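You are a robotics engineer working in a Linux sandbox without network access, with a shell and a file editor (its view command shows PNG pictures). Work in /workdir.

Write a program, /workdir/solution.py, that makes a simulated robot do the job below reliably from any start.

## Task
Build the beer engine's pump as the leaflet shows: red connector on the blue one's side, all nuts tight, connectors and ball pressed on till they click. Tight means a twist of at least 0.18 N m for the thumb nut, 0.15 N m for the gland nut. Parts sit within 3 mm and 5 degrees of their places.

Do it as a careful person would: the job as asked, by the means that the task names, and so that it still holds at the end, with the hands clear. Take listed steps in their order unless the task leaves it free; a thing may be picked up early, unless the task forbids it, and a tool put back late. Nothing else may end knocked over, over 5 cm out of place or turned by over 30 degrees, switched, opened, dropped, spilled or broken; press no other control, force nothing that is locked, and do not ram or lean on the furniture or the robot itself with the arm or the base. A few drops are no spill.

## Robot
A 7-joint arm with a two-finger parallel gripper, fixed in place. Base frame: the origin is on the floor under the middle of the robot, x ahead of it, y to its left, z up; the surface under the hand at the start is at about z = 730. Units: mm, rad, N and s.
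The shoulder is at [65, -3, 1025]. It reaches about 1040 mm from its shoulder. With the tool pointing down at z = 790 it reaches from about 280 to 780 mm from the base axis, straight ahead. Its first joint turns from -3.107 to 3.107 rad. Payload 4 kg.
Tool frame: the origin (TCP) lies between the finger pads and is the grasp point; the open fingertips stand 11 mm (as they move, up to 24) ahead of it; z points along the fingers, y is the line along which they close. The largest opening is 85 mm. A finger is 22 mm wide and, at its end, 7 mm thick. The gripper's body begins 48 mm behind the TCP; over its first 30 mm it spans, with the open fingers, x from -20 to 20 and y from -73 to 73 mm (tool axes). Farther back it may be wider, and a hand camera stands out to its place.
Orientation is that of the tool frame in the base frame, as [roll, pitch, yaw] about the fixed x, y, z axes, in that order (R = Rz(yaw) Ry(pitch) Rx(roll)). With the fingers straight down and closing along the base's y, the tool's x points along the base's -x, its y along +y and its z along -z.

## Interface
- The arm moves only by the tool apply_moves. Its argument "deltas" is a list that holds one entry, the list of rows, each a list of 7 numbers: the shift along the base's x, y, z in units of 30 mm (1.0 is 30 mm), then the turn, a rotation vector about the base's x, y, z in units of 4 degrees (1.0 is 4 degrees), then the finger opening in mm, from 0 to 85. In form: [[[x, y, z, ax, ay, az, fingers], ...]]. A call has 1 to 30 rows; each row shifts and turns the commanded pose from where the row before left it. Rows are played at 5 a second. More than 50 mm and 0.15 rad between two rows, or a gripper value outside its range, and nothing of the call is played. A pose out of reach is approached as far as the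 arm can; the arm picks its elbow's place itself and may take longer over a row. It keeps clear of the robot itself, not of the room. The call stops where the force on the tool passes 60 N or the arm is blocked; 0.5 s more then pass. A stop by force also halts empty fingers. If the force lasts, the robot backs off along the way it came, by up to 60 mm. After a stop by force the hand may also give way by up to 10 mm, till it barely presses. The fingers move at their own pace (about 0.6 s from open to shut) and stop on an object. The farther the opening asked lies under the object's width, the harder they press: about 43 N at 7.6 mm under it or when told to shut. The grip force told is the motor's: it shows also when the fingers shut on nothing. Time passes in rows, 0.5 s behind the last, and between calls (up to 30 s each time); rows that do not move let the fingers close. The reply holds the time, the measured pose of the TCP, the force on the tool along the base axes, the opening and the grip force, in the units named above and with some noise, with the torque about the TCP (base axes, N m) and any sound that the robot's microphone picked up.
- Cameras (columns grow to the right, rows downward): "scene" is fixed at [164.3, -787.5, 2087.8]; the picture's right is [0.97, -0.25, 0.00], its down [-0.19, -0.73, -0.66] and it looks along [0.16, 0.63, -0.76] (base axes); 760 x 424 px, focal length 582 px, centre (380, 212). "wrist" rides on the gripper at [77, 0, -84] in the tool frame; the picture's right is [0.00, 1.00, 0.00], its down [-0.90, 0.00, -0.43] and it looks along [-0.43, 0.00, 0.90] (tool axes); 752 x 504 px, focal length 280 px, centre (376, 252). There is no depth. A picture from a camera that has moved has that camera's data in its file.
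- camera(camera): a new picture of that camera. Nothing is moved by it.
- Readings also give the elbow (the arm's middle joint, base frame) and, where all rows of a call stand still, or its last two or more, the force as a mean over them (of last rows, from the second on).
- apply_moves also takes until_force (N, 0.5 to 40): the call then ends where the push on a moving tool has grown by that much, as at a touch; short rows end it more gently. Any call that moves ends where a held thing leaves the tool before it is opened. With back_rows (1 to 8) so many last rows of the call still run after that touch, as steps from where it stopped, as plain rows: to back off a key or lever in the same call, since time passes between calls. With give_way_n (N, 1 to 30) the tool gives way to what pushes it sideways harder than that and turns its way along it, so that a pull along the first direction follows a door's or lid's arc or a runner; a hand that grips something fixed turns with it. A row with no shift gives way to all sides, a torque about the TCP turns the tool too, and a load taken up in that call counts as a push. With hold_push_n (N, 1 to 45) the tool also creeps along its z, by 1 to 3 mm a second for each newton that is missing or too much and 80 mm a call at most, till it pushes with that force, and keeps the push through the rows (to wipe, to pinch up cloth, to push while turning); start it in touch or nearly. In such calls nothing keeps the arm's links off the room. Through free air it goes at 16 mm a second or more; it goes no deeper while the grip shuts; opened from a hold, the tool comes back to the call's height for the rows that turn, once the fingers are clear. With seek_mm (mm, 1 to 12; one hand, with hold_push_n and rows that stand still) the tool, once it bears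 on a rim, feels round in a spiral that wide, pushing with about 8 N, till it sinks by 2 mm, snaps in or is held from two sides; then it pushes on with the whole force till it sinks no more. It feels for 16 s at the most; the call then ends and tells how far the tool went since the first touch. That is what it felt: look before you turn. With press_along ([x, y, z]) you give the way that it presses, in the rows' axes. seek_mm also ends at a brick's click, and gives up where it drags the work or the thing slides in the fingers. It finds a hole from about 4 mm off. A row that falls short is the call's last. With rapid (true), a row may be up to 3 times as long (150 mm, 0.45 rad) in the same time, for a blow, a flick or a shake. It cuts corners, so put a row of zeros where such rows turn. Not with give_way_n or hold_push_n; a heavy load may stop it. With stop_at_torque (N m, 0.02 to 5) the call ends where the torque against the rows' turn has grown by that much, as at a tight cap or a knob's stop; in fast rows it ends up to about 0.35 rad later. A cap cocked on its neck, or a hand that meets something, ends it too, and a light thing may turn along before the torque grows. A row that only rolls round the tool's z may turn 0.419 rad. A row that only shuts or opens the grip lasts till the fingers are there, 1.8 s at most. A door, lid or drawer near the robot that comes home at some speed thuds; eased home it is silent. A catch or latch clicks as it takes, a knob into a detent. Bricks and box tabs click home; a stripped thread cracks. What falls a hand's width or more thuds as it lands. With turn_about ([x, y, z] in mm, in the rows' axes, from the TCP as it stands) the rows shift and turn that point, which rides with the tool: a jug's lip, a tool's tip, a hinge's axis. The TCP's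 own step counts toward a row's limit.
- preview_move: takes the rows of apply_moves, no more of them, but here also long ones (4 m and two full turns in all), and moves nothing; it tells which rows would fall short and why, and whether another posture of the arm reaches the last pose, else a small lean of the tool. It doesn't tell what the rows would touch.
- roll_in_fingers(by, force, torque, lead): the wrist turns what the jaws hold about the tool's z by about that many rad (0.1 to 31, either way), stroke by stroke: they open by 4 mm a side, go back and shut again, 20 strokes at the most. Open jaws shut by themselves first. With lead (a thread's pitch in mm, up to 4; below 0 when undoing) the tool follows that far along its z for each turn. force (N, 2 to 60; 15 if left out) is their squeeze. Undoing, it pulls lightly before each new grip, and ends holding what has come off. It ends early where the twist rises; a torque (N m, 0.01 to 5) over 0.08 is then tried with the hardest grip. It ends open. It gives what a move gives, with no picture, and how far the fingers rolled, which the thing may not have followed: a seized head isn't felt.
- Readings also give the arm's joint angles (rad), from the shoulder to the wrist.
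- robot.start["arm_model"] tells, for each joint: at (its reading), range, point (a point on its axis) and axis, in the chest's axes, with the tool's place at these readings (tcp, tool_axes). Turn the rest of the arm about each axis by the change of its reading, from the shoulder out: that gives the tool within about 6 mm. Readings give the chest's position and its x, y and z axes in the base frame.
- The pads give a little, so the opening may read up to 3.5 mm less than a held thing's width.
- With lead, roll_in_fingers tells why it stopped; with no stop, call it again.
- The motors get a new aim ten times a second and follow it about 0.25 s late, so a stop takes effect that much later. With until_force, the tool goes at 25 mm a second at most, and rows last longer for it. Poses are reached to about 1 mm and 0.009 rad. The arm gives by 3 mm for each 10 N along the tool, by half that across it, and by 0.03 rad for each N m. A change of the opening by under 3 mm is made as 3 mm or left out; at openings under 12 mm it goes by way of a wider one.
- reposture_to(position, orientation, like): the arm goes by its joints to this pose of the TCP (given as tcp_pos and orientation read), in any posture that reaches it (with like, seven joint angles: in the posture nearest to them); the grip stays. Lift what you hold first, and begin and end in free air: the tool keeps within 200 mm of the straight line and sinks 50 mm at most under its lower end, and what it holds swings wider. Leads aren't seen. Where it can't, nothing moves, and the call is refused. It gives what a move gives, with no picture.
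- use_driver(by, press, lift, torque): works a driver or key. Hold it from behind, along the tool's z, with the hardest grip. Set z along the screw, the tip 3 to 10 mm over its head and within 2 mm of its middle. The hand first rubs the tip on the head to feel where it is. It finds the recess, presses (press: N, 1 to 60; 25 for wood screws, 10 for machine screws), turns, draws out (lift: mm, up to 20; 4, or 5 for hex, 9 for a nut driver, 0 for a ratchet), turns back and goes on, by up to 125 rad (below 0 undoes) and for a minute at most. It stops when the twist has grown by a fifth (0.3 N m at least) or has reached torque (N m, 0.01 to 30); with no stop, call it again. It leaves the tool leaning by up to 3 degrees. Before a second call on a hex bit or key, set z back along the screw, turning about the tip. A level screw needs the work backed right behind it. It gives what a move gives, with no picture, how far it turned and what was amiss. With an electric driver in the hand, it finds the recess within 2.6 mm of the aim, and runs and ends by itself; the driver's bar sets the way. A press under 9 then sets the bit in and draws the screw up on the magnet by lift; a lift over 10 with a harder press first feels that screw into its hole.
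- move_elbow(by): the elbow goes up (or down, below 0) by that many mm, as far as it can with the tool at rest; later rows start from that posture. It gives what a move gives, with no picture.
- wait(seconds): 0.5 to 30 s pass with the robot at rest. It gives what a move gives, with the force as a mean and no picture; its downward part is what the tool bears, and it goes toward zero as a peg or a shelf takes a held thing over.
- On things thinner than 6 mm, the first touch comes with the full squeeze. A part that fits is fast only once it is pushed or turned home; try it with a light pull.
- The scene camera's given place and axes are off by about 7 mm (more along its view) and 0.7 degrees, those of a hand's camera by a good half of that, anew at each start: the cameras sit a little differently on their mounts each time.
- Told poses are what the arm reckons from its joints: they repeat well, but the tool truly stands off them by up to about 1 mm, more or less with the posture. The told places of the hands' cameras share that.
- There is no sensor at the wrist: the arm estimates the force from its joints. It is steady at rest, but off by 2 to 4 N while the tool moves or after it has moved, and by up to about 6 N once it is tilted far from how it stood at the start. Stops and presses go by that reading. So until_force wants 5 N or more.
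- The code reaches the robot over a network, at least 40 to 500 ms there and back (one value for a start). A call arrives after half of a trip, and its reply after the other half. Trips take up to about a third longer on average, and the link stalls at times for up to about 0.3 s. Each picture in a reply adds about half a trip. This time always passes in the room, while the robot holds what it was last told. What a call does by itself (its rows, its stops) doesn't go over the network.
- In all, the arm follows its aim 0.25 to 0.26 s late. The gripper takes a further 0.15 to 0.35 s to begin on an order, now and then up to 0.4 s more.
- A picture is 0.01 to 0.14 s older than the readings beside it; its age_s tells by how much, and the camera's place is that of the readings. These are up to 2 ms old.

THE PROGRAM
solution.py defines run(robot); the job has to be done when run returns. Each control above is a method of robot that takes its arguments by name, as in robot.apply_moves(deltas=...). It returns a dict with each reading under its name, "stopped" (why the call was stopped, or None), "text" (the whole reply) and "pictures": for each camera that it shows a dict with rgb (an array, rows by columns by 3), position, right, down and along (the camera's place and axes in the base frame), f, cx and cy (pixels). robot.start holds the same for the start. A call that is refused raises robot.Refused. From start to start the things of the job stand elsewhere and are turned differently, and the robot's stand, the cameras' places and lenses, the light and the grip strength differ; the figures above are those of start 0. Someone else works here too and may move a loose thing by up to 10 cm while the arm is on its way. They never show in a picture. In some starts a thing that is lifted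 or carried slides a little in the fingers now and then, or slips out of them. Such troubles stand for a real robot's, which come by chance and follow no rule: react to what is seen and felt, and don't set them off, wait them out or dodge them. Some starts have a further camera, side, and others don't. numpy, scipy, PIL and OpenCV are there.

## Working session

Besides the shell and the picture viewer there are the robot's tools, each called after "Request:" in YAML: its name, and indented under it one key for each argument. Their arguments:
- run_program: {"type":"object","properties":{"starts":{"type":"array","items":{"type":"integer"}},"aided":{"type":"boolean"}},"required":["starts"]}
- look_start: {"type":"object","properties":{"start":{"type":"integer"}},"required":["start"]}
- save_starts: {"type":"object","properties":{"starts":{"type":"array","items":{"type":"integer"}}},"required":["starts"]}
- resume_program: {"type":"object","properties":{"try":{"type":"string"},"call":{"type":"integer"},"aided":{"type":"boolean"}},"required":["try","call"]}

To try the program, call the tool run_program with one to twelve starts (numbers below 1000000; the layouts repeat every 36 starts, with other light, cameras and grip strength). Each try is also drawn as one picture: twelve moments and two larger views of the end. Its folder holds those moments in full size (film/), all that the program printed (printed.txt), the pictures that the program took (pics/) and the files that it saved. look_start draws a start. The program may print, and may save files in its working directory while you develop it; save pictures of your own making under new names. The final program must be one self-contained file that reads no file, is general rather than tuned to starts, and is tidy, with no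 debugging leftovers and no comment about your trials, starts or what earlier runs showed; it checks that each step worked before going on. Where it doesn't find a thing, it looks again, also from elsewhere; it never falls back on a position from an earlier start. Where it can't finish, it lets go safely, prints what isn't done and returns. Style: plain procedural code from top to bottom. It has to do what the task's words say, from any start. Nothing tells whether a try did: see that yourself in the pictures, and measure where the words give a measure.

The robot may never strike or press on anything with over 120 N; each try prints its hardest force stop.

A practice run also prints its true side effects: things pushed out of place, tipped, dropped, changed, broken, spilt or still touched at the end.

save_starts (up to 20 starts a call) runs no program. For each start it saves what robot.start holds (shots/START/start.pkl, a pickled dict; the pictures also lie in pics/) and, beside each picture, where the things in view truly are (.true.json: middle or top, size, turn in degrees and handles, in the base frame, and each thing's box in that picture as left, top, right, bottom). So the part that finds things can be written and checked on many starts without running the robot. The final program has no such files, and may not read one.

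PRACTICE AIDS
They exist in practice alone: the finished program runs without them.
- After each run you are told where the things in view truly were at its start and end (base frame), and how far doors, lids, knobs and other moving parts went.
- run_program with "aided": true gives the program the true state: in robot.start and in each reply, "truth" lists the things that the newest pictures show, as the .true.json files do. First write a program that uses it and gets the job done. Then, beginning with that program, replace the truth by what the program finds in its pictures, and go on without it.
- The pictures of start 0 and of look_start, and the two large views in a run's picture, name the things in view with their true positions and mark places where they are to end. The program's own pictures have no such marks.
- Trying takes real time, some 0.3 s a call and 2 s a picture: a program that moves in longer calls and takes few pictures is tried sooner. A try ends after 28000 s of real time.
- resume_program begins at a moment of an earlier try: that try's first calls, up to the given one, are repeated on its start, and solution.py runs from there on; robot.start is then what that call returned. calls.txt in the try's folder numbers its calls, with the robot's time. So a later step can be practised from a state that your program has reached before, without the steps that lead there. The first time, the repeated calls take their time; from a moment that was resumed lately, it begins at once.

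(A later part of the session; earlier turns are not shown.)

```bash
cd /workdir && cat src/e_handling.py
```

```text
# ---------------------------------------------------------------- what stands where

def on_pump(x, y, height):
    return pump["p"] + pump["R"] @ [x, y, height]


def pump_parts(but=None):
    """The base and the fitted parts, each as kind, place and axes."""
    places = {"base": (0, 0, 0), **pump["fitted"]} if "p" in pump else {}
    return [(kind_of(name), on_pump(*place), pump["R"]) for name, place in places.items() if name != but]


def columns_of(kind, p, R):
    columns = []
    for what, *size in SHAPES[kind]:
        if what == "slab":
            top = p + R @ [np.mean(size[0:2]), np.mean(size[2:4]), size[5] + 1.5]
            half = (size[1] - size[0]) / 2, (size[3] - size[2]) / 2
            columns.append(column(top, top[2] - TABLE, 0.5, half, np.arctan2(R[1, 0], R[0, 0])))
        elif what == "globe":
            middle = p + R[:, 2] * size[1]
            columns.append(column(middle, middle[2] - TABLE + size[0], size[0]))
        elif what != "rim":
            radius, low, high, x, y = size
            a, b = p + R @ [x, y, low], p + R @ [x, y, high]
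            if R[2, 2] > 0.7:
                columns.append(column(b, b[2] - TABLE + 2, radius + 0.3))
            else:
                columns.append(column((a + b) / 2, max(a[2], b[2]) - TABLE + radius, 0, ((high - low) / 2, radius),
                                      np.arctan2(R[1, 2], R[0, 2])))
    return columns


def obstacles(but=None):
    parts = pump_parts(but) + [(kind_of(name), *pose) for name, pose in things.items() if name not in (but, arm["held"], "base")]
    return room["columns"] + [one for part in parts for one in columns_of(*part)]


def tallest_loose():
    """The top of the tallest loose part: it may have been put somewhere else meanwhile."""
    return max([TABLE + 30] + [one[2] for name, pose in things.items() if name != arm["held"]
                               for one in columns_of(kind_of(name), *pose)])


def held_pose():
    t, Q = arm["hold"]
    return arm["p"] + arm["R"] @ t, arm["R"] @ Q


def load_points():
    """Points on the held part, in the tool frame."""
    if not arm["held"]:
        return np.zeros((0, 3))
    t, Q = arm["hold"]
    shape = SHAPES[kind_of(arm["held"])]
    return np.vstack([outline(shape, eye, 8)[0] for eye in (Q[2] * 500 + 1, -Q[2] * 500 + 1)]) @ Q.T + t


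# ---------------------------------------------------------------- looking about

def viewpoint(target, distance, yaw, lean=0.0, back=0.23):
    """The pose from which the camera sees the target, back rad off the fingers' direction."""
    R = hand_axes(yaw, lean)
    return target - R @ [77 - distance * np.sin(back), 0, distance * np.cos(back) - 84], R


def look_from(poses, grip=None):
    """A view from each of these poses that can be taken up, raised where something stands in the way."""
    views = []
    for p, R in poses:
        skin, columns = np.vstack([hand_points(85 if grip is None else grip), load_points()]) @ R.T, obstacles()
        p = next((q for q in (drawn_in(p, R, p[2] + up) for up in range(0, 300, 10))
                  if gap_to(skin + q, columns) > 20 and reachable(q, R)), None)
        if p is not None:
            try:
                travel(p, R, grip)
            except Trouble:
                if arm["held"] or np.linalg.norm(arm["force"]) > 25:
                    raise
            views.append(look())
    return views


def sweep():
    """Views of the whole bench from fairly near."""
    poses = []
    for r, lean, angles in ((660, 0.35, np.arange(1.6, -0.9, -0.3)), (430, 0.25, np.arange(-0.8, 1.6, 0.4))):
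        poses += [(polar(a, r, TABLE + 240), hand_axes(a, lean)) for a in angles
                  if cv2.pointPolygonTest(room["outline"], tuple(polar(a, r + 40, 0)[:2]), False) > 0]
    return look_from(poses, 85)


def find(name):
    """Looks for a part round about its last place, then all over the bench."""
    views = []
    for span in (160, 700) if name in things else (700,):
        spot = things[name][0] if span < 700 else np.array([520.0, 200, TABLE])
        a, lean = bearing(spot), np.clip((distance_out(spot) - 550) / 500, 0, 0.6)
        views += sweep() if span == 700 else look_from(
            [viewpoint(spot, 330, a + swing, lean) for swing in (-0.6, 0.6)], 85)
        p, R, sure = search(name, views, spot, span)
        if sure_enough(kind_of(name), sure):
            things[name] = p, R
            return
    raise Trouble("it is not to be found")


def confirm(name, views):
    """Fits a part anew to these views. Tells whether it still is about where it was."""
    kind = kind_of(name)
    p, R, sure = refit(kind, *things[name], views, True)
    if not sure_enough(kind, sure):
        p, R, sure = search(name, views, things[name][0], 130)
        if not sure_enough(kind, sure):
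            find(name)
            return False
    same = np.linalg.norm(p - things[name][0]) < 4 and np.linalg.norm(R - things[name][1]) < 0.2
    things[name] = p, R
    return same


# ---------------------------------------------------------------- taking and setting down

ROUND = np.radians(np.arange(0, 360, 10))
FAR_LEANS = (0.0, 0.2, -0.2, 0.35, -0.35, 0.5, 0.62, 0.74, 0.85, 0.95)


def standing_hold(kind, lean, side=1):
    """Where a standing part's bottom lies in the tool frame when it is taken with this lean."""
    tip, _, _, width, beside = GRIPS[kind]
    x = -np.clip(lean / 0.3, -1, 1) * 6.6
    up = np.array([np.sin(lean), 0, -np.cos(lean)])
    return np.array([x, side * beside, finger_reach(width)]) - up * (tip + (11 - abs(x)) * abs(np.sin(lean)))


def standing_grasps(kind, pose, lean, side=1):
    """Ways to take a standing part: the tool's pose, the opening before, the width held."""
    for yaw in ROUND + np.arctan2(pose[1][1, 0], pose[1][0, 0]):
        R = hand_axes(yaw, lean)
        yield pose[0] - R @ standing_hold(kind, lean, side), R, GRIPS[kind][1], GRIPS[kind][3]


def lying_grasp(kind, pose, lean, swing):
    """A way to take a lying part, the camera turned by swing from its top end: by its sides or by its ends."""
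    p, A = pose
    by_ends = abs(np.sin(swing)) > 0.7
    length = 33 if kind == "ball" else 40
    width = length if by_ends else GRIPS[kind][3]
    point = p + A[:, 2] * (length / 2 if by_ends else 22.5 if kind == "ball" else 21)
    R = hand_axes(np.arctan2(A[1, 2], A[0, 2]) + swing, lean)
    x = -np.clip(lean / 0.6, -1, 1) * 5
    deep = (point[2] - TABLE - 1.2 - (11 - abs(x)) * abs(np.sin(lean))) / np.cos(lean)
    return point - R @ [x, 0, finger_reach(width) - deep], R, width + 18, width


def grasps(kind, pose, lean):
    if pose[1][2, 2] > 0.7:
        return list(standing_grasps(kind, pose, lean))
    return [lying_grasp(kind, pose, lean, quarter * np.pi / 2 + off) for quarter in range(4) for off in (0, 0.25, -0.25)
            if not off or quarter % 2 == 0 and lean > 0.3]


def best_pose(choices, columns, headroom, least=2.0):
    """Of these choices (place, axes, opening, ...), the clearest one within reach, or None."""
    best, most = None, -np.inf
    for choice in choices:
        p, R, opening = choice[:3]
        if reachable(p, R) and reachable(p + UP * headroom, R):
            gap = hand_gap(p, R, opening, columns)
            worth = min(gap, 12) - abs(joints_for(p, R)[0][4:]) @ [2, 0, 1]
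            if gap > least and worth > most:
                best, most = choice, worth
    return best


def best_grasp(name, pose, choices):
    kind = kind_of(name)
    own = [one for one in columns_of(kind, *pose) if kind in ("base", "top block")
           and one[3] > 1 and np.hypot(one[0] - pose[0][0], one[1] - pose[0][1]) > 9]
    return best_pose(choices, obstacles(name) + own, 65 if kind in ("barrel", "piston") else 40)


def any_grasp(name):
    for lean in FAR_LEANS:
        grasp = best_grasp(name, things[name], grasps(kind_of(name), things[name], lean))
        if grasp:
            return grasp
    return None


def check_hold(view):
    """Measures how the held part sits in the fingers; it may have slid or be gone."""
    name, (p, R) = arm["held"], held_pose()
    kind = kind_of(name)
    shape, spin = SHAPES[kind], 0.03 * (kind == "top block")
    firm = fit(shape, p, R, [view], [1.2, 1.2, 0, 0.002, 0.002, spin], reaches=(3, 2, 1.2, 1))
    shifts = np.array([[x, 0, z] for x in range(-10, 11) for z in range(-10, 11)]) @ arm["R"].T
    pads = arm["p"] + arm["R"][:, 2] * 18
    tipped = [(pads + T @ (p - pads), T @ R) for T in (turn(arm["R"][:, 1] * a) for a in np.arange(-0.32, 0.33, 0.08))]
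    scores = np.array([agreement([view], shape, q, Q, shifts) for q, Q in tipped])
    i, j = np.unravel_index(scores.argmax(), scores.shape)
    slid = fit(shape, tipped[i][0] + shifts[j], tipped[i][1], [view], [2, 2, 2, 0.04, 0.04, spin], reaches=(3, 2, 1.2, 1))
    p, R, share = slid if slid[2] > firm[2] + 0.15 else firm
    if arm["width"] < arm["held width"] - 4 or arm["reply"]["grip_force"] < 0.8:
        arm["held"] = None
        raise Trouble("it slipped out of the fingers")
    if kind not in ("bottom seal", "top seal"):
        arm["hold"] = (p - arm["p"]) @ arm["R"], arm["R"].T @ R


def take(name, choose):
    """Looks at a part, grips it by the grasp that choose() gives, and lifts it. False where there is no grasp."""
    kind = kind_of(name)
    for _ in range(6):
        grasp = choose()
        if grasp is None:
            return False
        p, R, opening, width = grasp
        t, Q = (things[name][0] - p) @ R, R.T @ things[name][1]
        views = look_from([(p - R[:, 2] * 125, R)], opening)
        if not confirm(name, views):
            continue
        over = max(one[2] for one in columns_of(kind, *things[name])) + finger_reach(opening) + 16 - p[2]
        travel(drawn_in(things[name][0] - R @ t, R, p[2] + min(over, 60)), R)
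        views.append(look())
        if not (confirm(name, views[-1:]) and confirm(name, views)):
            continue
        R = things[name][1] @ Q.T
        p = things[name][0] - R @ t
        if move(p + UP * 3, R, step=10, until_force=12):
            rise(40)
            continue
        settle(p + UP * 3, R)
        shift(-UP * 3)
        set_grip(GRIPS[kind][2])
        pause()
        if abs(arm["width"] - width) > 4 or arm["reply"]["grip_force"] < 1:
            set_grip(opening)
            rise(40)
            continue
        arm["held"], arm["held width"], arm["opening"] = name, arm["width"], opening
        middle = (things[name][0] - arm["p"]) @ arm["R"]
        arm["hold"] = np.array([middle[0], t[1], middle[2]]), Q
        if kind != "base":
            shift(UP * 20, step=7)
            check_hold(look())
        return True
    raise Trouble("it could not be gripped")


def hand_for(p, R):
    """The tool's pose that gives the held part this pose."""
    t, Q = arm["hold"]
    return p - R @ Q.T @ t, R @ Q.T


def levelled(Q):
    """Part axes, z upright, for a tool that holds the part as Q and has its camera toward the base's x."""
    A = hand_axes(0, np.arctan2(Q[0, 2], -Q[2, 2])) @ Q
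    return turn(np.cross(A[:, 2], UP)) @ A


def let_go(opening, by=40):
    arm["held"] = None
    set_grip(opening)
    rise(by)


def free_spots(name, near):
    """Places on the bench with room round them, the better ones first."""
    columns = obstacles(name) + room["kept free"]
    size = max(one[3] + np.hypot(one[4], one[5]) for one in columns_of(kind_of(name), *things[name]))
    ranked = []
    for spot in (polar(a, r, TABLE) for r in range(380, 661, 20) for a in np.arange(-0.7, 1.5, 20 / r)):
        if cv2.pointPolygonTest(room["outline"], (spot[0], spot[1]), True) > size + 45:
            space = min(gap_to(spot[None], [one], 200) - 0.4 * (one[2] - TABLE) for one in columns) - size
            if space > 10:
                ranked.append((min(space, 70) - np.linalg.norm(spot - near) / 25 - abs(distance_out(spot) - 540) / 12, spot))
    return [spot for _, spot in sorted(ranked, key=lambda one: -one[0])]


def set_down(axes, suits=lambda pose: True):
    """Sets the held part on a free spot, with one of these axes(spot), in a pose that suits."""
    name = arm["held"]
    kind, columns = kind_of(name), obstacles()
    for spot in free_spots(name, things[name][0])[:120]:
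        choices = []
        for A in axes(spot):
            pose = (spot, A) if A[2, 2] > 0.7 else (spot + UP * LYING[kind][1] - A[:, 2] * LYING[kind][2], A)
            choices.append((*hand_for(*pose), arm["opening"], pose))
        choice = best_pose(choices, columns, 45, 4.0)
        if choice and suits(choice[3]):
            break
    else:
        return False
    p, R, opening, pose = choice
    travel(p + UP * 20, R)
    move(p + UP * 5, step=8, until_force=8) or shift(-UP * 6, step=1.5, until_force=6)
    things[name] = pose
    let_go(opening)
    return True


def as_held(spot):
    """The held part's axes as they were on the bench, turned every way."""
    A = things[arm["held"]][1]
    A = levelled(arm["hold"][1]) if A[2, 2] > 0.7 else A
    return [about_z(yaw) @ A for yaw in ROUND]


def take_anyhow(name):
    """Takes a part by any grasp; a neighbour that stands in the hand's way is put aside first."""
    for other in sorted(set(things) - {name}, key=lambda other: np.linalg.norm(things[other][0] - things[name][0])):
        if take(name, lambda: any_grasp(name)):
            return
        if np.linalg.norm(things[other][0] - things[name][0]) < 220 and take(other, lambda: any_grasp(other)):
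            room["kept free"].append(column(things[name][0], 0, 150))
            done = set_down(as_held)
            room["kept free"].pop()
            if not done:
                raise Trouble("there is no room to clear the way")
    if not take(name, lambda: any_grasp(name)):
        raise Trouble("the hand cannot get at it")


def move_aside(name, suits=lambda pose: True):
    """Takes a part in any way and sets it where it suits, or at least nearer to hand."""
    take_anyhow(name)
    if not (set_down(as_held, suits) or set_down(as_held)):
        raise Trouble("there is no room to set it down")


def raising_grasp(name, pose):
    """A slanting grasp from over a lying part's top end, from which it can be stood up."""
    choices = [lying_grasp(kind_of(name), pose, 0.9, np.pi), lying_grasp(kind_of(name), pose, -0.68, 0)]
    return best_grasp(name, pose, choices)


def stand_up(name):
    """Stands a lying part on its open end."""
    def top_to_robot(spot):
        A = things[name][1]
        return [about_z(bearing(spot) + np.pi + off - np.arctan2(A[1, 2], A[0, 2])) @ A for off in (0, 0.3, -0.3)]

    for _ in range(6):
        if things[name][1][2, 2] > 0.7:
            return
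        if take(name, lambda: raising_grasp(name, things[name]) if things[name][1][2, 2] < 0.7 else None):
            upright = levelled(arm["hold"][1])
            done = set_down(lambda spot: [about_z(yaw) @ upright for yaw in ROUND])
        else:
            take_anyhow(name)
            done = set_down(top_to_robot, lambda pose: raising_grasp(name, pose)) or set_down(as_held)
        if not done:
            raise Trouble("there is no room to set it down")
    raise Trouble("it could not be stood up")


def take_standing(name, lean, side=1, suits=lambda grasp: True):
    """Takes a part upright with this lean; first stands it up or brings it nearer where that is needed."""
    def grasp_at(pose):
        choices = [one for one in standing_grasps(kind_of(name), pose, lean, side) if suits((pose, one))]
        return best_grasp(name, pose, choices) if pose[1][2, 2] > 0.7 else None

    if name not in things:
        find(name)
    for _ in range(4):
        stand_up(name)
        if take(name, lambda: grasp_at(things[name])):
            return
        if things[name][1][2, 2] > 0.7:
            move_aside(name, grasp_at)
    raise Trouble("no grasp for it was found")
```

```bash
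cd /workdir && cat src/f_steps.py
```

```text
# ---------------------------------------------------------------- the pump

# The leaflet's steps: the part, its spot on the pump, the height at which its bottom meets the pump,
# and the height at which it ends.
STEPS = [("foot valve", (0, 0), 41, 26), ("bottom seal", (0, 0), 42, 26), ("barrel", (0, 0), 54, 34),
         ("piston", (0, 0), 130, 41), ("flap valve", (0, 0), 201, 63), ("top seal", (0, 0), 130, 123),
         ("top block", (0, 0), 201, 123.5)]
STEPS += [(f"thumb nut {n + 1}", STUDS[corner], 156, 144) for n, corner in enumerate((0, 2, 1, 3))]
STEPS += [("gland seal", (0, 0), 201, 158), ("gland nut", (0, 0), 201, 150), ("blue connector", INLET, 38, 26),
          ("red connector", OUTLET, 156, 144), ("ball", (0, 0), 201, 188)]
ROD_END = [rod(5, 125, 146.3), rod(3.5, 146.3, 157.5)]
LEADS = {"thumb nut": 1.0, "gland nut": 1.5}
TWIST = 0.3


def screens(but=None):
    """The placed shapes that may hide something of the pump."""
    parts = pump_parts(but) + ([(kind_of(arm["held"]), *held_pose())] if arm["held"] else [])
    return [(SHAPES[kind], p, R) for kind, p, R in parts]


def refit_pump(views, slack=4.0):
    """Fits the base anew to these views. Gives how far it has shifted, or None where it does not show."""
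    p, R, share = fit(SHAPES["base"], pump["p"], pump["R"], views, [slack, slack, 0, 0, 0, slack / 100], screens("base"))
    if share < 0.4:
        return None
    moved = np.linalg.norm(p - pump["p"]) + 60 * np.linalg.norm(R - pump["R"])
    pump["p"], pump["R"] = p, R
    return moved


def inspect(height):
    """Looks at the pump from two sides and takes its place from that; searches for it if it has been moved."""
    for distance in (190, 330, 420):
        a, grip = bearing(pump["p"]), None if arm["held"] else 60
        pump["views"] = look_from([viewpoint(on_pump(0, 0, height), distance, a + swing, 0, 0.33)
                                   for swing in sorted((-0.9, 0.9), key=lambda s: abs(wrap(a + s - yaw_of(arm["R"]))))], grip)
        if refit_pump(pump["views"]) is not None:
            return
        shifts = cells([0, 0], 120, 3, -TABLE).reshape(-1, 3)
        turned = [about_z(a) @ pump["R"] for a in np.arange(-0.6, 0.61, 0.1)]
        scores = np.array([agreement(pump["views"], SHAPES["base"], pump["p"], R, shifts, screens("base")) for R in turned])
        i, j = np.unravel_index(scores.argmax(), scores.shape)
        before = pump["p"], pump["R"]
        pump["p"], pump["R"] = pump["p"] + shifts[j], turned[i]
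        if refit_pump(pump["views"]) is not None:
            return
        pump["p"], pump["R"] = before
    raise Trouble("the pump is not to be seen")


def survey():
    """Finds the bench, the base and the parts, and trims the camera's mount on the base."""
    rise(max(1090 - arm["p"][2], 1))
    change_posture(polar(-0.45, 420, 1090), hand_axes(-0.45, 0.3))
    ring = [-0.45, 0, 0.45, 0.9, 1.35]
    views = look_from([(polar(a, 400, 1040), hand_axes(a, 0.5)) for a in ring]
                      + [(polar(a, 580, 1045), hand_axes(a, 0.65)) for a in ring[::-1]], 85)
    learn_bench(views)
    map_room(views)
    p, R, sure = search("base", views, [520, 200], 550)
    if sure < 0.36:
        views += sweep()
        p, R, sure = search("base", views, [520, 200], 550)
        if sure < 0.36:
            raise Trouble("the pump's base is not to be found")
    pump["p"], pump["R"] = p, R
    poses = [viewpoint(p + UP * 40, distance, bearing(p) + swing, lean) for swing, lean, distance in (
        (-2.6, 0, 380), (-1.57, 0, 300), (-0.7, 0.5, 370), (0, 0, 300), (0.7, 0.5, 330), (1.57, 0, 300), (2.6, 0, 320))]
    close = look_from([(np.array([*q[:2], max(q[2], TABLE + 215)]), Q) for q, Q in poses], 85)
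    for tries_left in (1, 0):
        trim = arm["trim"]
        p, R, share = fit(SHAPES["base"], p, R, close, [10, 10, 0, 0, 0, 0.1], reaches=(8, 6, 4, 3, 2, 1.5, 1.2, 1), trim=True)
        if share > 0.55:
            break
        if not tries_left:
            raise Trouble("the pump's base does not keep its place")
        arm["trim"] = trim
        inspect(40)
        close = look_from([(q + pump["p"] - p, Q) for q, Q in poses], 85)
        p, R = pump["p"], pump["R"]
    pump["p"], pump["R"], pump["views"] = p, R, close
    views = [aim_camera(view, arm["trim"]) for view in views + close]
    map_room(views)
    names = sorted((step[0] for step in STEPS), key=lambda name: name in ("barrel", "ball"))
    for more_views in (list, sweep):
        if len(things) < len(names):
            views, layers = views + more_views(), {}
            for name in (name for name in names if name not in things):
                p, R, sure = search(name, views, [520, 200], 700, layers)
                if sure_enough(kind_of(name), sure):
                    things[name] = p, R


def within_reach(p, R):
    """Whether the hand can work on a pump that stands so."""
    a, tab = bearing(p), np.arctan2(R[1, 0], R[0, 0]) - np.pi / 2
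    poses = [(p + UP * 310, hand_axes(a))] + [(p + R @ [*stud, 222], hand_axes(a)) for stud in STUDS]
    blue = any(reachable(p + R @ [*INLET, 115], hand_axes(tab + off, -0.15)) for off in (0, 0.3, -0.3))
    return blue and all(reachable(*pose) for pose in poses)


def draw_base_nearer():
    """Where the base stands too far off, slides it nearer by as little as will do."""
    for _ in range(3):
        p, R = pump["p"], pump["R"]
        if within_reach(p, R):
            return
        choices = []
        for far, off, spin in np.ndindex(15, 7, 5):
            q, Q = p - (far + 1) * 10 * heading(bearing(p) + (off - 3) * 0.25), about_z((spin - 2) * 0.15) @ R
            if within_reach(q + 5 * heading(bearing(q)), Q):
                swept = [columns_of("base", (p + q) / 2, R)[0], columns_of("base", q, Q)[0]]
                rim_points = outline(SHAPES["base"][:1], UP * 999, 8)[0] @ Q.T + q
                blocking = [name for name, pose in things.items() if gap_to(
                    outline(SHAPES[kind_of(name)], pose[1][2] * 999 + 1, 8)[0] @ pose[1].T * [1, 1, 0] + pose[0] * [1, 1, 0]
                    + UP * TABLE, swept) < 14]
                if gap_to(rim_points, room["columns"]) > 10:
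                    choices.append((10 * far + 8 * abs(spin - 2) + 12 * len(blocking), q, Q, blocking))
        _, q, Q, blocking = min(choices, key=lambda one: one[0])
        room["kept free"] = columns_of("base", q, Q)
        for name in blocking:
            move_aside(name)
        room["kept free"] = []
        things["base"] = p, R
        gripped = take("base", lambda: any_grasp("base"))
        p, R = things.pop("base")
        if not gripped:
            raise Trouble("the hand cannot get at the base")
        arm["held"] = None
        move(*hand_for(q, Q), step=4)
        pump["p"], pump["R"] = held_pose()
        let_go(arm["opening"], 150)
        inspect(40)


def clear_pump():
    """Puts aside the parts that the hand could not get at once the pump has grown."""
    for n, (name, *_) in enumerate(STEPS):
        if name in things and np.linalg.norm(things[name][0] - pump["p"]) < 250:
            pump["fitted"] = {other: np.array([*spot, seat]) for other, spot, _, seat in STEPS[:n]}
            hemmed_in = any_grasp(name) is None
            pump["fitted"] = {}
            if hemmed_in and any_grasp(name):
                move_aside(name)


# ---------------------------------------------------------------- fitting a part

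def fitting_poses(kind, t, A, point, spins=None):
    """Tool poses that set a part, held with its bottom at t and the axes A, upright on a point of the pump."""
    if kind == "top block":
        axes = [pump["R"]]
    else:
        axes = [about_z(yaw) @ pump["R"] @ levelled(A) for yaw in ROUND]
    opening = GRIPS[kind][1] - 7
    return [(point - B @ A.T @ t, B @ A.T, opening) for B in axes]


def best_fitting(kind, t, A, spot, entry, seat):
    """The tool's pose at the part's deepest point, with the hand turned clear of the pump."""
    point = on_pump(*spot, 158 if kind == "flap valve" else seat)
    tips = point[2] + GRIPS[kind][0]
    columns = [one for one in obstacles() if np.hypot(one[0] - point[0], one[1] - point[1]) > 5 or one[4]
               or one[2] > tips + 12 and kind == "top seal"]
    headroom = max(entry, 201 * (kind == "top seal")) + 25 - (point[2] - TABLE)
    return best_pose(fitting_poses(kind, t, A, point), columns, headroom, -0.5)


def take_to_fit(name, spot, entry, seat):
    """Takes a part with the least lean that lets the hand fit it."""
    kind = kind_of(name)
    leans = {"top seal": (0.45, 0.5, 0.4, 0.55, 0.6), "blue connector": (-0.15, -0.2, -0.1, -0.3, 0, -0.36)}.get(kind, (0, 0.15, 0.3))
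    if kind == "top block":
        return take_standing(name, 0, suits=lambda both: best_fitting(
            kind, standing_hold(kind, 0), both[1][1].T @ both[0][1], spot, entry, seat))
    for lean in leans:
        if best_fitting(kind, standing_hold(kind, lean), hand_axes(0, lean).T, spot, entry, seat):
            return take_standing(name, lean)
    raise Trouble("the hand has no room at the pump")


def sight(kind, spot, views):
    """Where the pictures show the thing that this part goes on or into, in the pump's own x and y."""
    if kind in ("piston", "top seal"):
        owner, shape, offset = "barrel", SHAPES["barrel"], (0, 0)
    elif kind == "red connector":
        owner, shape, offset = "top block", [NIPPLE], OUTLET
    elif kind == "thumb nut":
        owner, shape, offset = "base", [rod(2.5, 144, 154.8, *spot)], spot
    elif kind == "blue connector":
        owner, shape, offset = "base", [rod(4.6, 24.6, 36, *spot)], spot
    elif "piston" in pump["fitted"]:
        owner, shape, offset = "piston", ROD_END, (0, 0)
    else:
        owner, shape, offset = "base", [rod(20.2, 24.6, 38.4), rim(9.1, 38.4)], (0, 0)
    before = on_pump(*pump["fitted"].get(owner, (0, 0, 0)))
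    p, _, share = fit(shape, before, pump["R"], views, [1.5, 1.5, 0, 0, 0, 0], screens(owner))
    place = ((p if share > 0.3 else before) - pump["p"]) @ pump["R"]
    if owner != "base":
        pump["fitted"][owner] = place
    return place[:2] + offset


def height_held():
    return held_pose()[0][2] - TABLE


def hold_at(xy, height, step=12.0):
    """Sets the held part upright over a spot of the pump, its bottom at this height."""
    A = held_pose()[1]
    A = pump["R"] if arm["held"] == "top block" else turn(np.cross(A[:, 2], UP)) @ A
    p, R = hand_for(on_pump(*xy, height), A)
    if move(p, R, step=step, until_force=10):
        return False
    settle(p, R, arm["hold"][0])
    return True


def lower(height, force=7, step=3.0):
    """Lowers the held part till its bottom is at this height or it meets something."""
    shift(UP * (height - height_held()), step=step, until_force=force)
    return height_held()


def bring(name, spot, entry, seat):
    """Carries the held part over its spot and measures both. Gives the spot as it is seen."""
    kind = kind_of(name)
    for _ in range(3):
        pose = best_fitting(kind, *arm["hold"], spot, entry, seat)
        if pose is None:
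            raise Trouble("the hand has no room at the pump")
        over = max(entry + 25, 165 if entry < 60 and spot == (0, 0) else 0, 215 * (kind == "top seal"))
        travel(drawn_in(pose[0], pose[1], TABLE + over - (pose[1] @ arm["hold"][0])[2]), pose[1])
        view = look()
        check_hold(view)
        before = pump["p"], pump["R"]
        moved = refit_pump([view])
        pump["p"], pump["R"] = before
        if kind == "top block" or moved is not None and moved < 4:
            break
        inspect(entry)
    views = pump["views"] + [view]
    xy = sight(kind, spot, views)
    if over > entry + 25:
        hold_at(xy, entry + 22, 20)
        views.append(look())
        check_hold(views[-1])
        xy = sight(kind, spot, views)
    return xy


def feel_in(xy, start, aim, enough, force=7):
    """Lowers the held part from start toward aim; where it stops above enough, tries again a little to each side."""
    for n in range(14):
        off = min(0.8 * np.ceil(n / 6), 2.0) * heading(n * 1.1)[:2]
        if hold_at(xy + off, start) and lower(aim, force) < enough:
            return xy + off
        stuck = height_held()
        shift(UP * 4, step=4)
        start = min(start, stuck + 3)
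        if n % 3 == 0:
            check_hold(look())
    raise Trouble("it does not go on")


def screw_tight(kind):
    """Turns the nut between the fingers till its twist has risen."""
    for _ in range(6):
        reply = note(arm["robot"].roll_in_fingers(by=31, force=15, torque=TWIST, lead=LEADS[kind]), True)
        arm["grip"] = min(arm["width"], 85.0)
        if "twist" in reply["text"]:
            return True
    return False


def press(forces):
    """Presses down, harder each time, till a click is heard."""
    for force in forces:
        play([(arm["aim p"], arm["aim R"])] * 6, hold_push_n=force, press_along=[0, 0, -1])
        if "heard" in arm["reply"]["text"]:
            break
    clicked = "heard" in arm["reply"]["text"]
    shift(UP * np.clip(0.25 * arm["force"][2], 0, 10))
    return clicked


def height_of(kind):
    return max(size[-1] + size[0] if what == "globe" else size[5] if what == "slab" else size[2]
               for what, *size in SHAPES[kind] if what != "rim")


def measure(name):
    """Looks where a fitted part has come to rest. Gives its place on the pump and its tilt, or None."""
    kind, place = kind_of(name), pump["fitted"][name]
    inspect(min(place[2] + height_of(kind), 170))
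    views, shape, others = pump["views"], SHAPES[kind], screens(name)
    shifts = UP * np.arange(-4, 140 if kind == "flap valve" else 18, 1.0)[:, None]
    p = on_pump(*place)
    p = p + shifts[agreement(views, shape, p, pump["R"], shifts, others).argmax()]
    p, R, share = fit(shape, p, pump["R"], views, [1.5, 1.5, 2, 0.05, 0.05, 0.02], others, (3, 2, 1.2, 1))
    if share < 0.3:
        return None
    return (p - pump["p"]) @ pump["R"], np.arccos(min(R[2, 2], 1))


def tighten_again(name):
    """Grips a nut on the pump and turns it till it is tight."""
    kind, (x, y, seat) = kind_of(name), pump["fitted"][name]
    hold = standing_hold(kind, 0), hand_axes(0).T
    pose = best_fitting(kind, *hold, (x, y), 175, seat)
    if pose is None:
        raise Trouble("the hand has no room at the pump")
    p, R, opening = pose
    travel(p + UP * 25, R, opening)
    pump["views"].append(look())
    p = on_pump(*sight(kind, (x, y), pump["views"]), seat) - R @ hold[0]
    if move(p, R, step=5, until_force=10):
        raise Trouble("the hand does not get round it")
    settle(p, R)
    tight = screw_tight(kind)
    rise(30)
    if not tight:
        raise Trouble("it does not get tight")


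def press_home(name):
    """Presses on a part's top with the shut fingertips. Tells whether it clicked."""
    kind, (x, y, seat) = kind_of(name), pump["fitted"][name]
    top = on_pump(x, y, seat + height_of(kind))
    for lean in (0, -0.15, -0.3):
        axes = [hand_axes(yaw, lean) for yaw in ROUND + np.arctan2(pump["R"][1, 0], pump["R"][0, 0])]
        tip = np.array([-np.sign(lean) * 6, 0, finger_reach(0)])
        pose = best_pose([(top - R @ tip, R, 0) for R in axes], obstacles(name), 30, 0.0)
        if pose:
            travel(pose[0] + UP * 22, pose[1], 0)
            move(pose[0], step=3, until_force=7)
            clicked = press((20, 30, 40))
            rise(25)
            return clicked
    raise Trouble("the hand has no room at the pump")


def put_on(name, spot, entry, seat):
    """Fetches a part and fits it. Tells whether it is tight, or has clicked, where it has to."""
    kind = kind_of(name)
    take_to_fit(name, spot, entry, seat)
    xy = bring(name, spot, entry, seat)
    opening, fast = GRIPS[kind][1] - 7, True
    if kind == "flap valve":
        feel_in(xy, entry + 3, 160, 163, 6)
    elif kind == "top block":
        feel_in(xy, entry + 3, 153, 156, 8)
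        xy = feel_in(np.zeros(2), 153, seat - 4, seat + 8, 10)
    elif kind in LEADS:
        xy = feel_in(xy, entry + 3, seat, seat + 9, 6)
        fast = screw_tight(kind)
        opening = arm["grip"]
    elif kind in LYING:
        xy = feel_in(xy, entry + 3, seat, entry - 3.5, 8)
        fast = press((18, 25))
    else:
        xy = feel_in(xy, entry + 3, seat - 3, seat + 3)
    del things[name]
    pump["fitted"][name] = np.array([*xy, seat])
    let_go(opening, 25)
    return fast


def do_step(name, spot, entry, seat):
    kind = kind_of(name)
    fast = name not in pump["fitted"] and put_on(name, spot, entry, seat)
    seen = measure(name)
    if seen:
        pump["fitted"][name] = np.array([*seen[0][:2], seat])
    if kind in LEADS and not fast:
        tighten_again(name)
    if kind in LYING and not fast and not press_home(name):
        raise Trouble("it did not click")
    if name == "thumb nut 4":
        for other in ("thumb nut 1", "thumb nut 2", "thumb nut 3", "thumb nut 4"):
            tighten_again(other)


def make_safe():
    """After a mishap: gets the hand clear and sets down what it holds."""
    rise(30)
    if arm["held"]:
        set_down(as_held)


def run(robot):
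    arm.update(robot=robot, held=None, grip=85.0, trim=np.zeros(6))
    pump["fitted"] = {}
    room.update({"columns": [], "kept free": []})
    note(robot.start, True)
    survey()
    draw_base_nearer()
    clear_pump()
    for step in STEPS:
        for attempt in range(3):
            try:
                do_step(*step)
                break
            except Trouble as trouble:
                print(f"{step[0]}: {trouble}")
                make_safe()
        else:
            break
    rise(100)
```

```bash
cd /workdir && cat dev/overlay.py dev/ed.py dev/build.sh dev/o.sh dev/v.py dev/p.py dev/x1.py dev/vt.py; ls runs | tail -20; ls start0/pics
```

```text
# ================================================================ development log
import sys, pickle, traceback, time, functools, re
np.set_printoptions(precision=2, suppress=True, linewidth=200)
DEV = dict(pics=[], calls=0, step='', truth=None, events=[])
def _stack():
    return '/'.join(f.name for f in traceback.extract_stack()[:-2] if f.name in globals() and f.name not in ('run', '_run', 'play', 'move', 'shift', 'note', 'do_step', 'put_on', 'take_to_fit', '_stack') and not f.name.startswith('_'))
def _rel(p):
    return (p - pump['p']) @ pump['R'] if 'p' in pump else p
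class _Spy:
    def __init__(s, r): s.r, s.Refused, s.start = r, r.Refused, r.start
    def __getattr__(s, n):
        def f(**k):
            DEV['calls'] += 1
            try: rep = getattr(s.r, n)(**k)
            except s.Refused as e:
                print('   REFUSED', n, e); raise
            if n == 'camera':
                DEV['truth'] = rep.get('truth')
                DEV['pics'].append(dict(tag=DEV['step'] + ':' + _stack(), call=DEV['calls'], p=arm['p'], R=arm['R'], w=arm['width'], held=arm['held'], hold=arm.get('hold'), trim=arm['trim'], pump=(pump.get('p'), pump.get('R'), dict(pump['fitted'])), things=dict(things), truth=rep.get('truth')))
                print('  %d pic %d %s' % (DEV['calls'], len(DEV['pics']), _stack()))
            else:
                p = np.array(rep['tcp_pos']); R = Rotation.from_euler('xyz', rep['orientation']).as_matrix(); DEV['t'] = rep['time']
                extra = ' | '.join(l for l in rep['text'].split('\n') if re.search('heard|stopped|rolled|short|felt', l))
                print('  %d %.0fs %s %s %s' % (DEV['calls'], rep['time'], _stack(), '' if n == 'apply_moves' else n, ','.join('%s=%s' % x for x in k.items() if x[0] in ('until_force', 'hold_push_n'))),
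                      ('part', _rel(p + R @ arm['hold'][0])) if arm['held'] else ('tcp', p), 'F', np.array(rep['wrist_force']), 'w', rep['gripper_width'], rep['grip_force'], 'q', np.array(rep['joint angles'])[[2, 4, 5, 6]], extra)
                if 'left the tool' in extra or 'thud' in extra or 'crack' in extra: DEV['events'].append('%s@%d %s' % (DEV['step'], DEV['calls'], extra[:60]))
            return rep
        return f
def _trace(name, show):
    g = globals()[name]
    def _w(*a, **k):
        r = g(*a, **k); 
        try: print('    >', name, *show(a, r))
        except Exception as e: print('    >', name, 'LOGERR', e)
        return r
    globals()[name] = _w
_fit = fit
def fit(*a, **k):
    r = _fit(*a, **k); DEV.setdefault('sh', []).append(round(r[2], 2)); del DEV['sh'][:-3]; return r
_trace('check_hold', lambda a, r: (arm['held'], arm['hold'][0], arm['hold'][1][:, 2], DEV['sh'][-2:]))
_trace('confirm', lambda a, r: (a[0], r, things[a[0]][0], things[a[0]][1][:, 2], DEV['sh'][-1]))
_trace('refit_pump', lambda a, r: (r and round(r, 2), pump['p'], DEV['sh'][-1]))
_trace('sight', lambda a, r: (a[0], r, DEV['sh'][-1]))
_trace('measure', lambda a, r: (a[0], r, DEV['sh'][-1]))
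_trace('search', lambda a, r: (a[0], r[0], round(r[2], 2)))
_trace('survey', lambda a, r: (pump['p'], arm['trim'], len(things), len(room['columns'])))
def _dump():
    pickle.dump(DEV['pics'], open('pics.pkl', 'wb'))
_do = do_step
def do_step(*s):
    DEV['step'] = s[0]; print('==', s[0], DEV['calls'])
    pickle.dump(({k: v for k, v in arm.items() if k not in ('robot', 'reply') and not isinstance(k, tuple)}, things, {k: v for k, v in pump.items() if k != 'views'}, room), open('state%d.pkl' % DEV['calls'], 'wb'))
    try: return _do(*s)
    except Trouble as e:
        DEV['events'].append('%s@%d: %s' % (s[0], DEV['calls'], e)); raise
    finally: _dump()
_run = run
def run(robot):
    so = sys.stdout; sys.stdout = open('out.txt', 'w', buffering=1)
    try: _run(_Spy(robot))
    except Exception as e:
        traceback.print_exc(file=sys.stdout); DEV['events'].append('CRASH %s %r' % (DEV['step'], e))
    _dump(); sys.stdout = so
    print(len(pump['fitted']), 'fitted;', '; '.join(DEV['events'])[:500])
A,B,C,D,E_,F=['/workdir/src/'+x for x in 'a_motion.py b_shapes.py c_vision.py d_search.py e_handling.py f_steps.py'.split()]
def sub(f,a,b,n=1):
    s=open(f).read(); assert s.count(a)>=1,(f,a); open(f,'w').write(s.replace(a,b,n))
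def fn(f,name,new):
    """replace a whole top-level function"""
    import re
    s=open(f).read(); i=s.index('def '+name+'('); m=re.search(r'\n\n\n(?=\S)|\n\Z',s[i:]); j=i+m.start()
    new=new.strip('\n')
    open(f,'w').write(s[:i]+new+s[j:] if new else s[:i].rstrip('\n')+s[j:])
cd /workdir; cat src/[a-f]_*.py dev/overlay.py $1 > solution.py; python3 -c "import ast;ast.parse(open('solution.py').read())" && wc -l solution.py
# usage: o.sh run from to
awk -v a=$2 -v b=$3 '{ if ($1+0>0) n=$1+0; if (n>=a && n<=b) print }' /workdir/runs/$1/out.txt | sed "s/take_standing\///; s/('tcp', array(/t/; s/('part', array(/P/; s/]))/]/; s/  */ /g; s/\[ /[/g; s/np.float64//; s/until_force/uf/; s/look_from/lf/; s/array//g" | grep -v "settle" | cut -c1-${4:-200}
"""v.py cols scale run:pic[,pic..] ... [crop=x0,y0,x1,y1]"""
from vt import *
cols=int(sys.argv[1]); sc=float(sys.argv[2]); ims=[]; crop=None
for a in sys.argv[3:]:
    if a.startswith('crop='): crop=list(map(int,a[5:].split(','))); continue
    run,n=a.split(':'); L=plog(run)
    for i in n.split(','):
        e=L[int(i)]; im=load(e['file'])['rgb']
        if crop: im=im[crop[1]:crop[3],crop[0]:crop[2]]
        im=cv2.resize((255*(im/255.)**0.8).astype(np.uint8),None,fx=sc,fy=sc,interpolation=cv2.INTER_AREA if sc<1 else cv2.INTER_CUBIC); cv2.putText(im,run[9:]+':'+i+' '+e['tag'].split(':')[0],(3,12),0,.42,(255,0,255)); ims.append(im)
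sheet(ims,cols)
from vt import *
for i,e in enumerate(plog(sys.argv[1])):
    if e and re.search(sys.argv[2],e['tag']): print(i,end=',')
print()
import random
_c=random.SystemRandom().choice([49,45,40]); GRIPS['bottom seal']=(1.5,74,_c,_c+1,0); GRIPS['top seal']=(2,76,_c+1,_c+2,0); DEV['events'].append('squeeze %d'%_c)
import sys,os,json,glob,pickle,time,re; sys.path.insert(0,'/workdir/dev')
import numpy as np,cv2
from util import load,sheet
for f in sorted(glob.glob('/workdir/src/[a-f]_*.py')): exec(compile(open(f).read(),f,'exec'),globals())
np.set_printoptions(precision=2,suppress=True,linewidth=170)
arm['trim']=np.zeros(6)
NAME={'pump base':'base','pump barrel':'barrel','rod ball':'ball','inlet connector':'blue connector','outlet connector':'red connector'}
def runlog(d):
    L=json.load(open(d+'/log.json'))['log']; f=[x for x in sorted(glob.glob(d+'/pics/*.png'),key=lambda x:int(os.path.basename(x).split('_')[0])) if not os.path.basename(x).startswith('000')]
    f=f[-len(L):]; return [dict(file=a,tag=l[0],cam=l[1],p=np.array(l[2]),R=Rotation.from_euler('xyz',l[3]).as_matrix(),w=l[4],truth=l[6] if len(l)>6 else None) for a,l in zip(f,L)]
def V(e): return make_view(load(e['file']),e['p'],e['R'],e['w'])
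def truepose(t):
    n=NAME.get(t['name'],t['name']); y=np.radians(t['yaw']); c=np.array(t['centre'])
    if n=='base': return np.array([*c[:2],730])+about_z(y)@[0,18.5,0],about_z(y)
    if t['tilt']>60:
        R=about_z(y)@turn([np.radians(t['tilt']),0,0]); return c-R[:,2]*t['size'][2]/2,R
    return np.array([*c[:2],(t['foot_top_z'][0]+t['foot_top_z'][1]-t['size'][2])/2]),about_z(y)
def alltruth(L):
    T={}
    for e in L:
        for t in e['truth'] or []: T.setdefault((NAME.get(t['name'],t['name']),tuple(t['centre']) if t['name']=='thumb nut' else 0),t)
    return [(k[0],t) for k,t in T.items()]
def draw(view,items,S=4,pad=10,size=None,tag='',gamma=.75):
    P=[];
    for shape,p,R in items:
        pts,_=edges_in(view,shape,p,R,gap=2.5); P.append(project(view,pts@R.T+p))
    A=np.vstack(P)
    if len(A)==0: A=np.array([[376,252.]])
    lo=np.maximum(A.min(0)-pad,0).astype(int); hi=np.minimum(A.max(0)+pad,[752,504]).astype(int)
    if size: S=size/(hi-lo).max()
    im=(255*(view['rgb'][lo[1]:hi[1],lo[0]:hi[0]]/255)**gamma).clip(0,255).astype(np.uint8); im=cv2.resize(im,None,fx=S,fy=S,interpolation=cv2.INTER_CUBIC)
    for u in (A-lo+.5)*S-.5: cv2.circle(im,(int(u[0]*16),int(u[1]*16)),8,(255,0,255),-1,cv2.LINE_AA,4)
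    cv2.putText(im,tag,(2,11),0,.4,(255,255,0)); return im
def plog(run):
    d='/workdir/runs/'+run; L=pickle.load(open(d+'/pics.pkl','rb'))
    f=[x for x in sorted(glob.glob(d+'/pics/*.png'),key=lambda x:int(os.path.basename(x).split('_')[0])) if not os.path.basename(x).startswith('000')]
    for e,a in zip(L,f): e['file']=a
    return [None]+L
def VV(e): arm['trim']=e['trim']; return V(e)
def state(run,call=10**9):
    fs=sorted((int(re.findall(r'state(\d+)',f)[0]),f) for f in glob.glob('/workdir/runs/'+run+'/state*.pkl')); f=[x for x in fs if x[0]<=call] or fs[:1]
    a,t,p,r=pickle.load(open(f[-1][1],'rb')); arm.update(a); things.clear(); things.update(t); pump.clear(); pump.update(p); room.update(r)
def restore(e):
    arm.update(p=e['p'],R=e['R'],width=e['w'],held=e['held'],hold=e['hold'],trim=e['trim']); pump['p'],pump['R'],pump['fitted']=e['pump'][0],e['pump'][1],dict(e['pump'][2]); things.clear(); things.update(e['things'])
016_start61
016_start65
016_start67
016_start71
017_start103
017_start75
017_start76
017_start80
017_start82
017_start86
017_start94
017_start97
018_start108
018_start110
018_start117
018_start120
018_start121
018_start132
018_start137
018_start141
000_scene.json
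000_scene.png
000_wrist.json
000_wrist.png
```

View /workdir/start0/pics/000_scene.png

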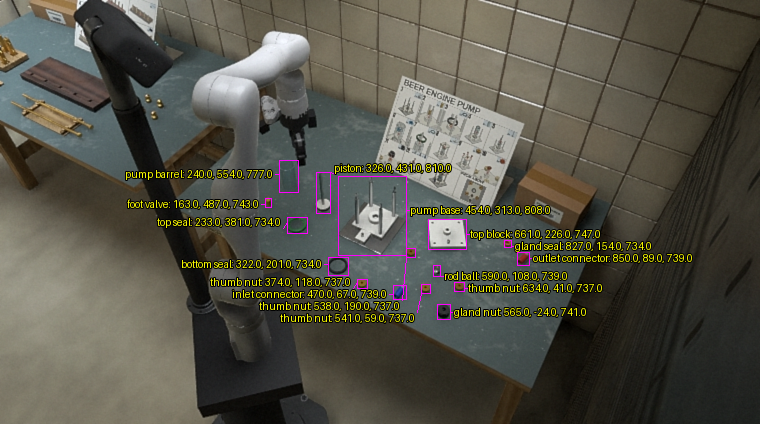

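```bash
cd /workdir/dev && python3 p.py 018_start117 'flap' && python3 v.py 3 2.2 crop=270,130,480,340 018_start117:63,64,69,70 018_start120:56,57
```

```text
45,46,47,48,49,50,51,52,53,54,55,56,57,58,59,60,61,62,63,64,
```

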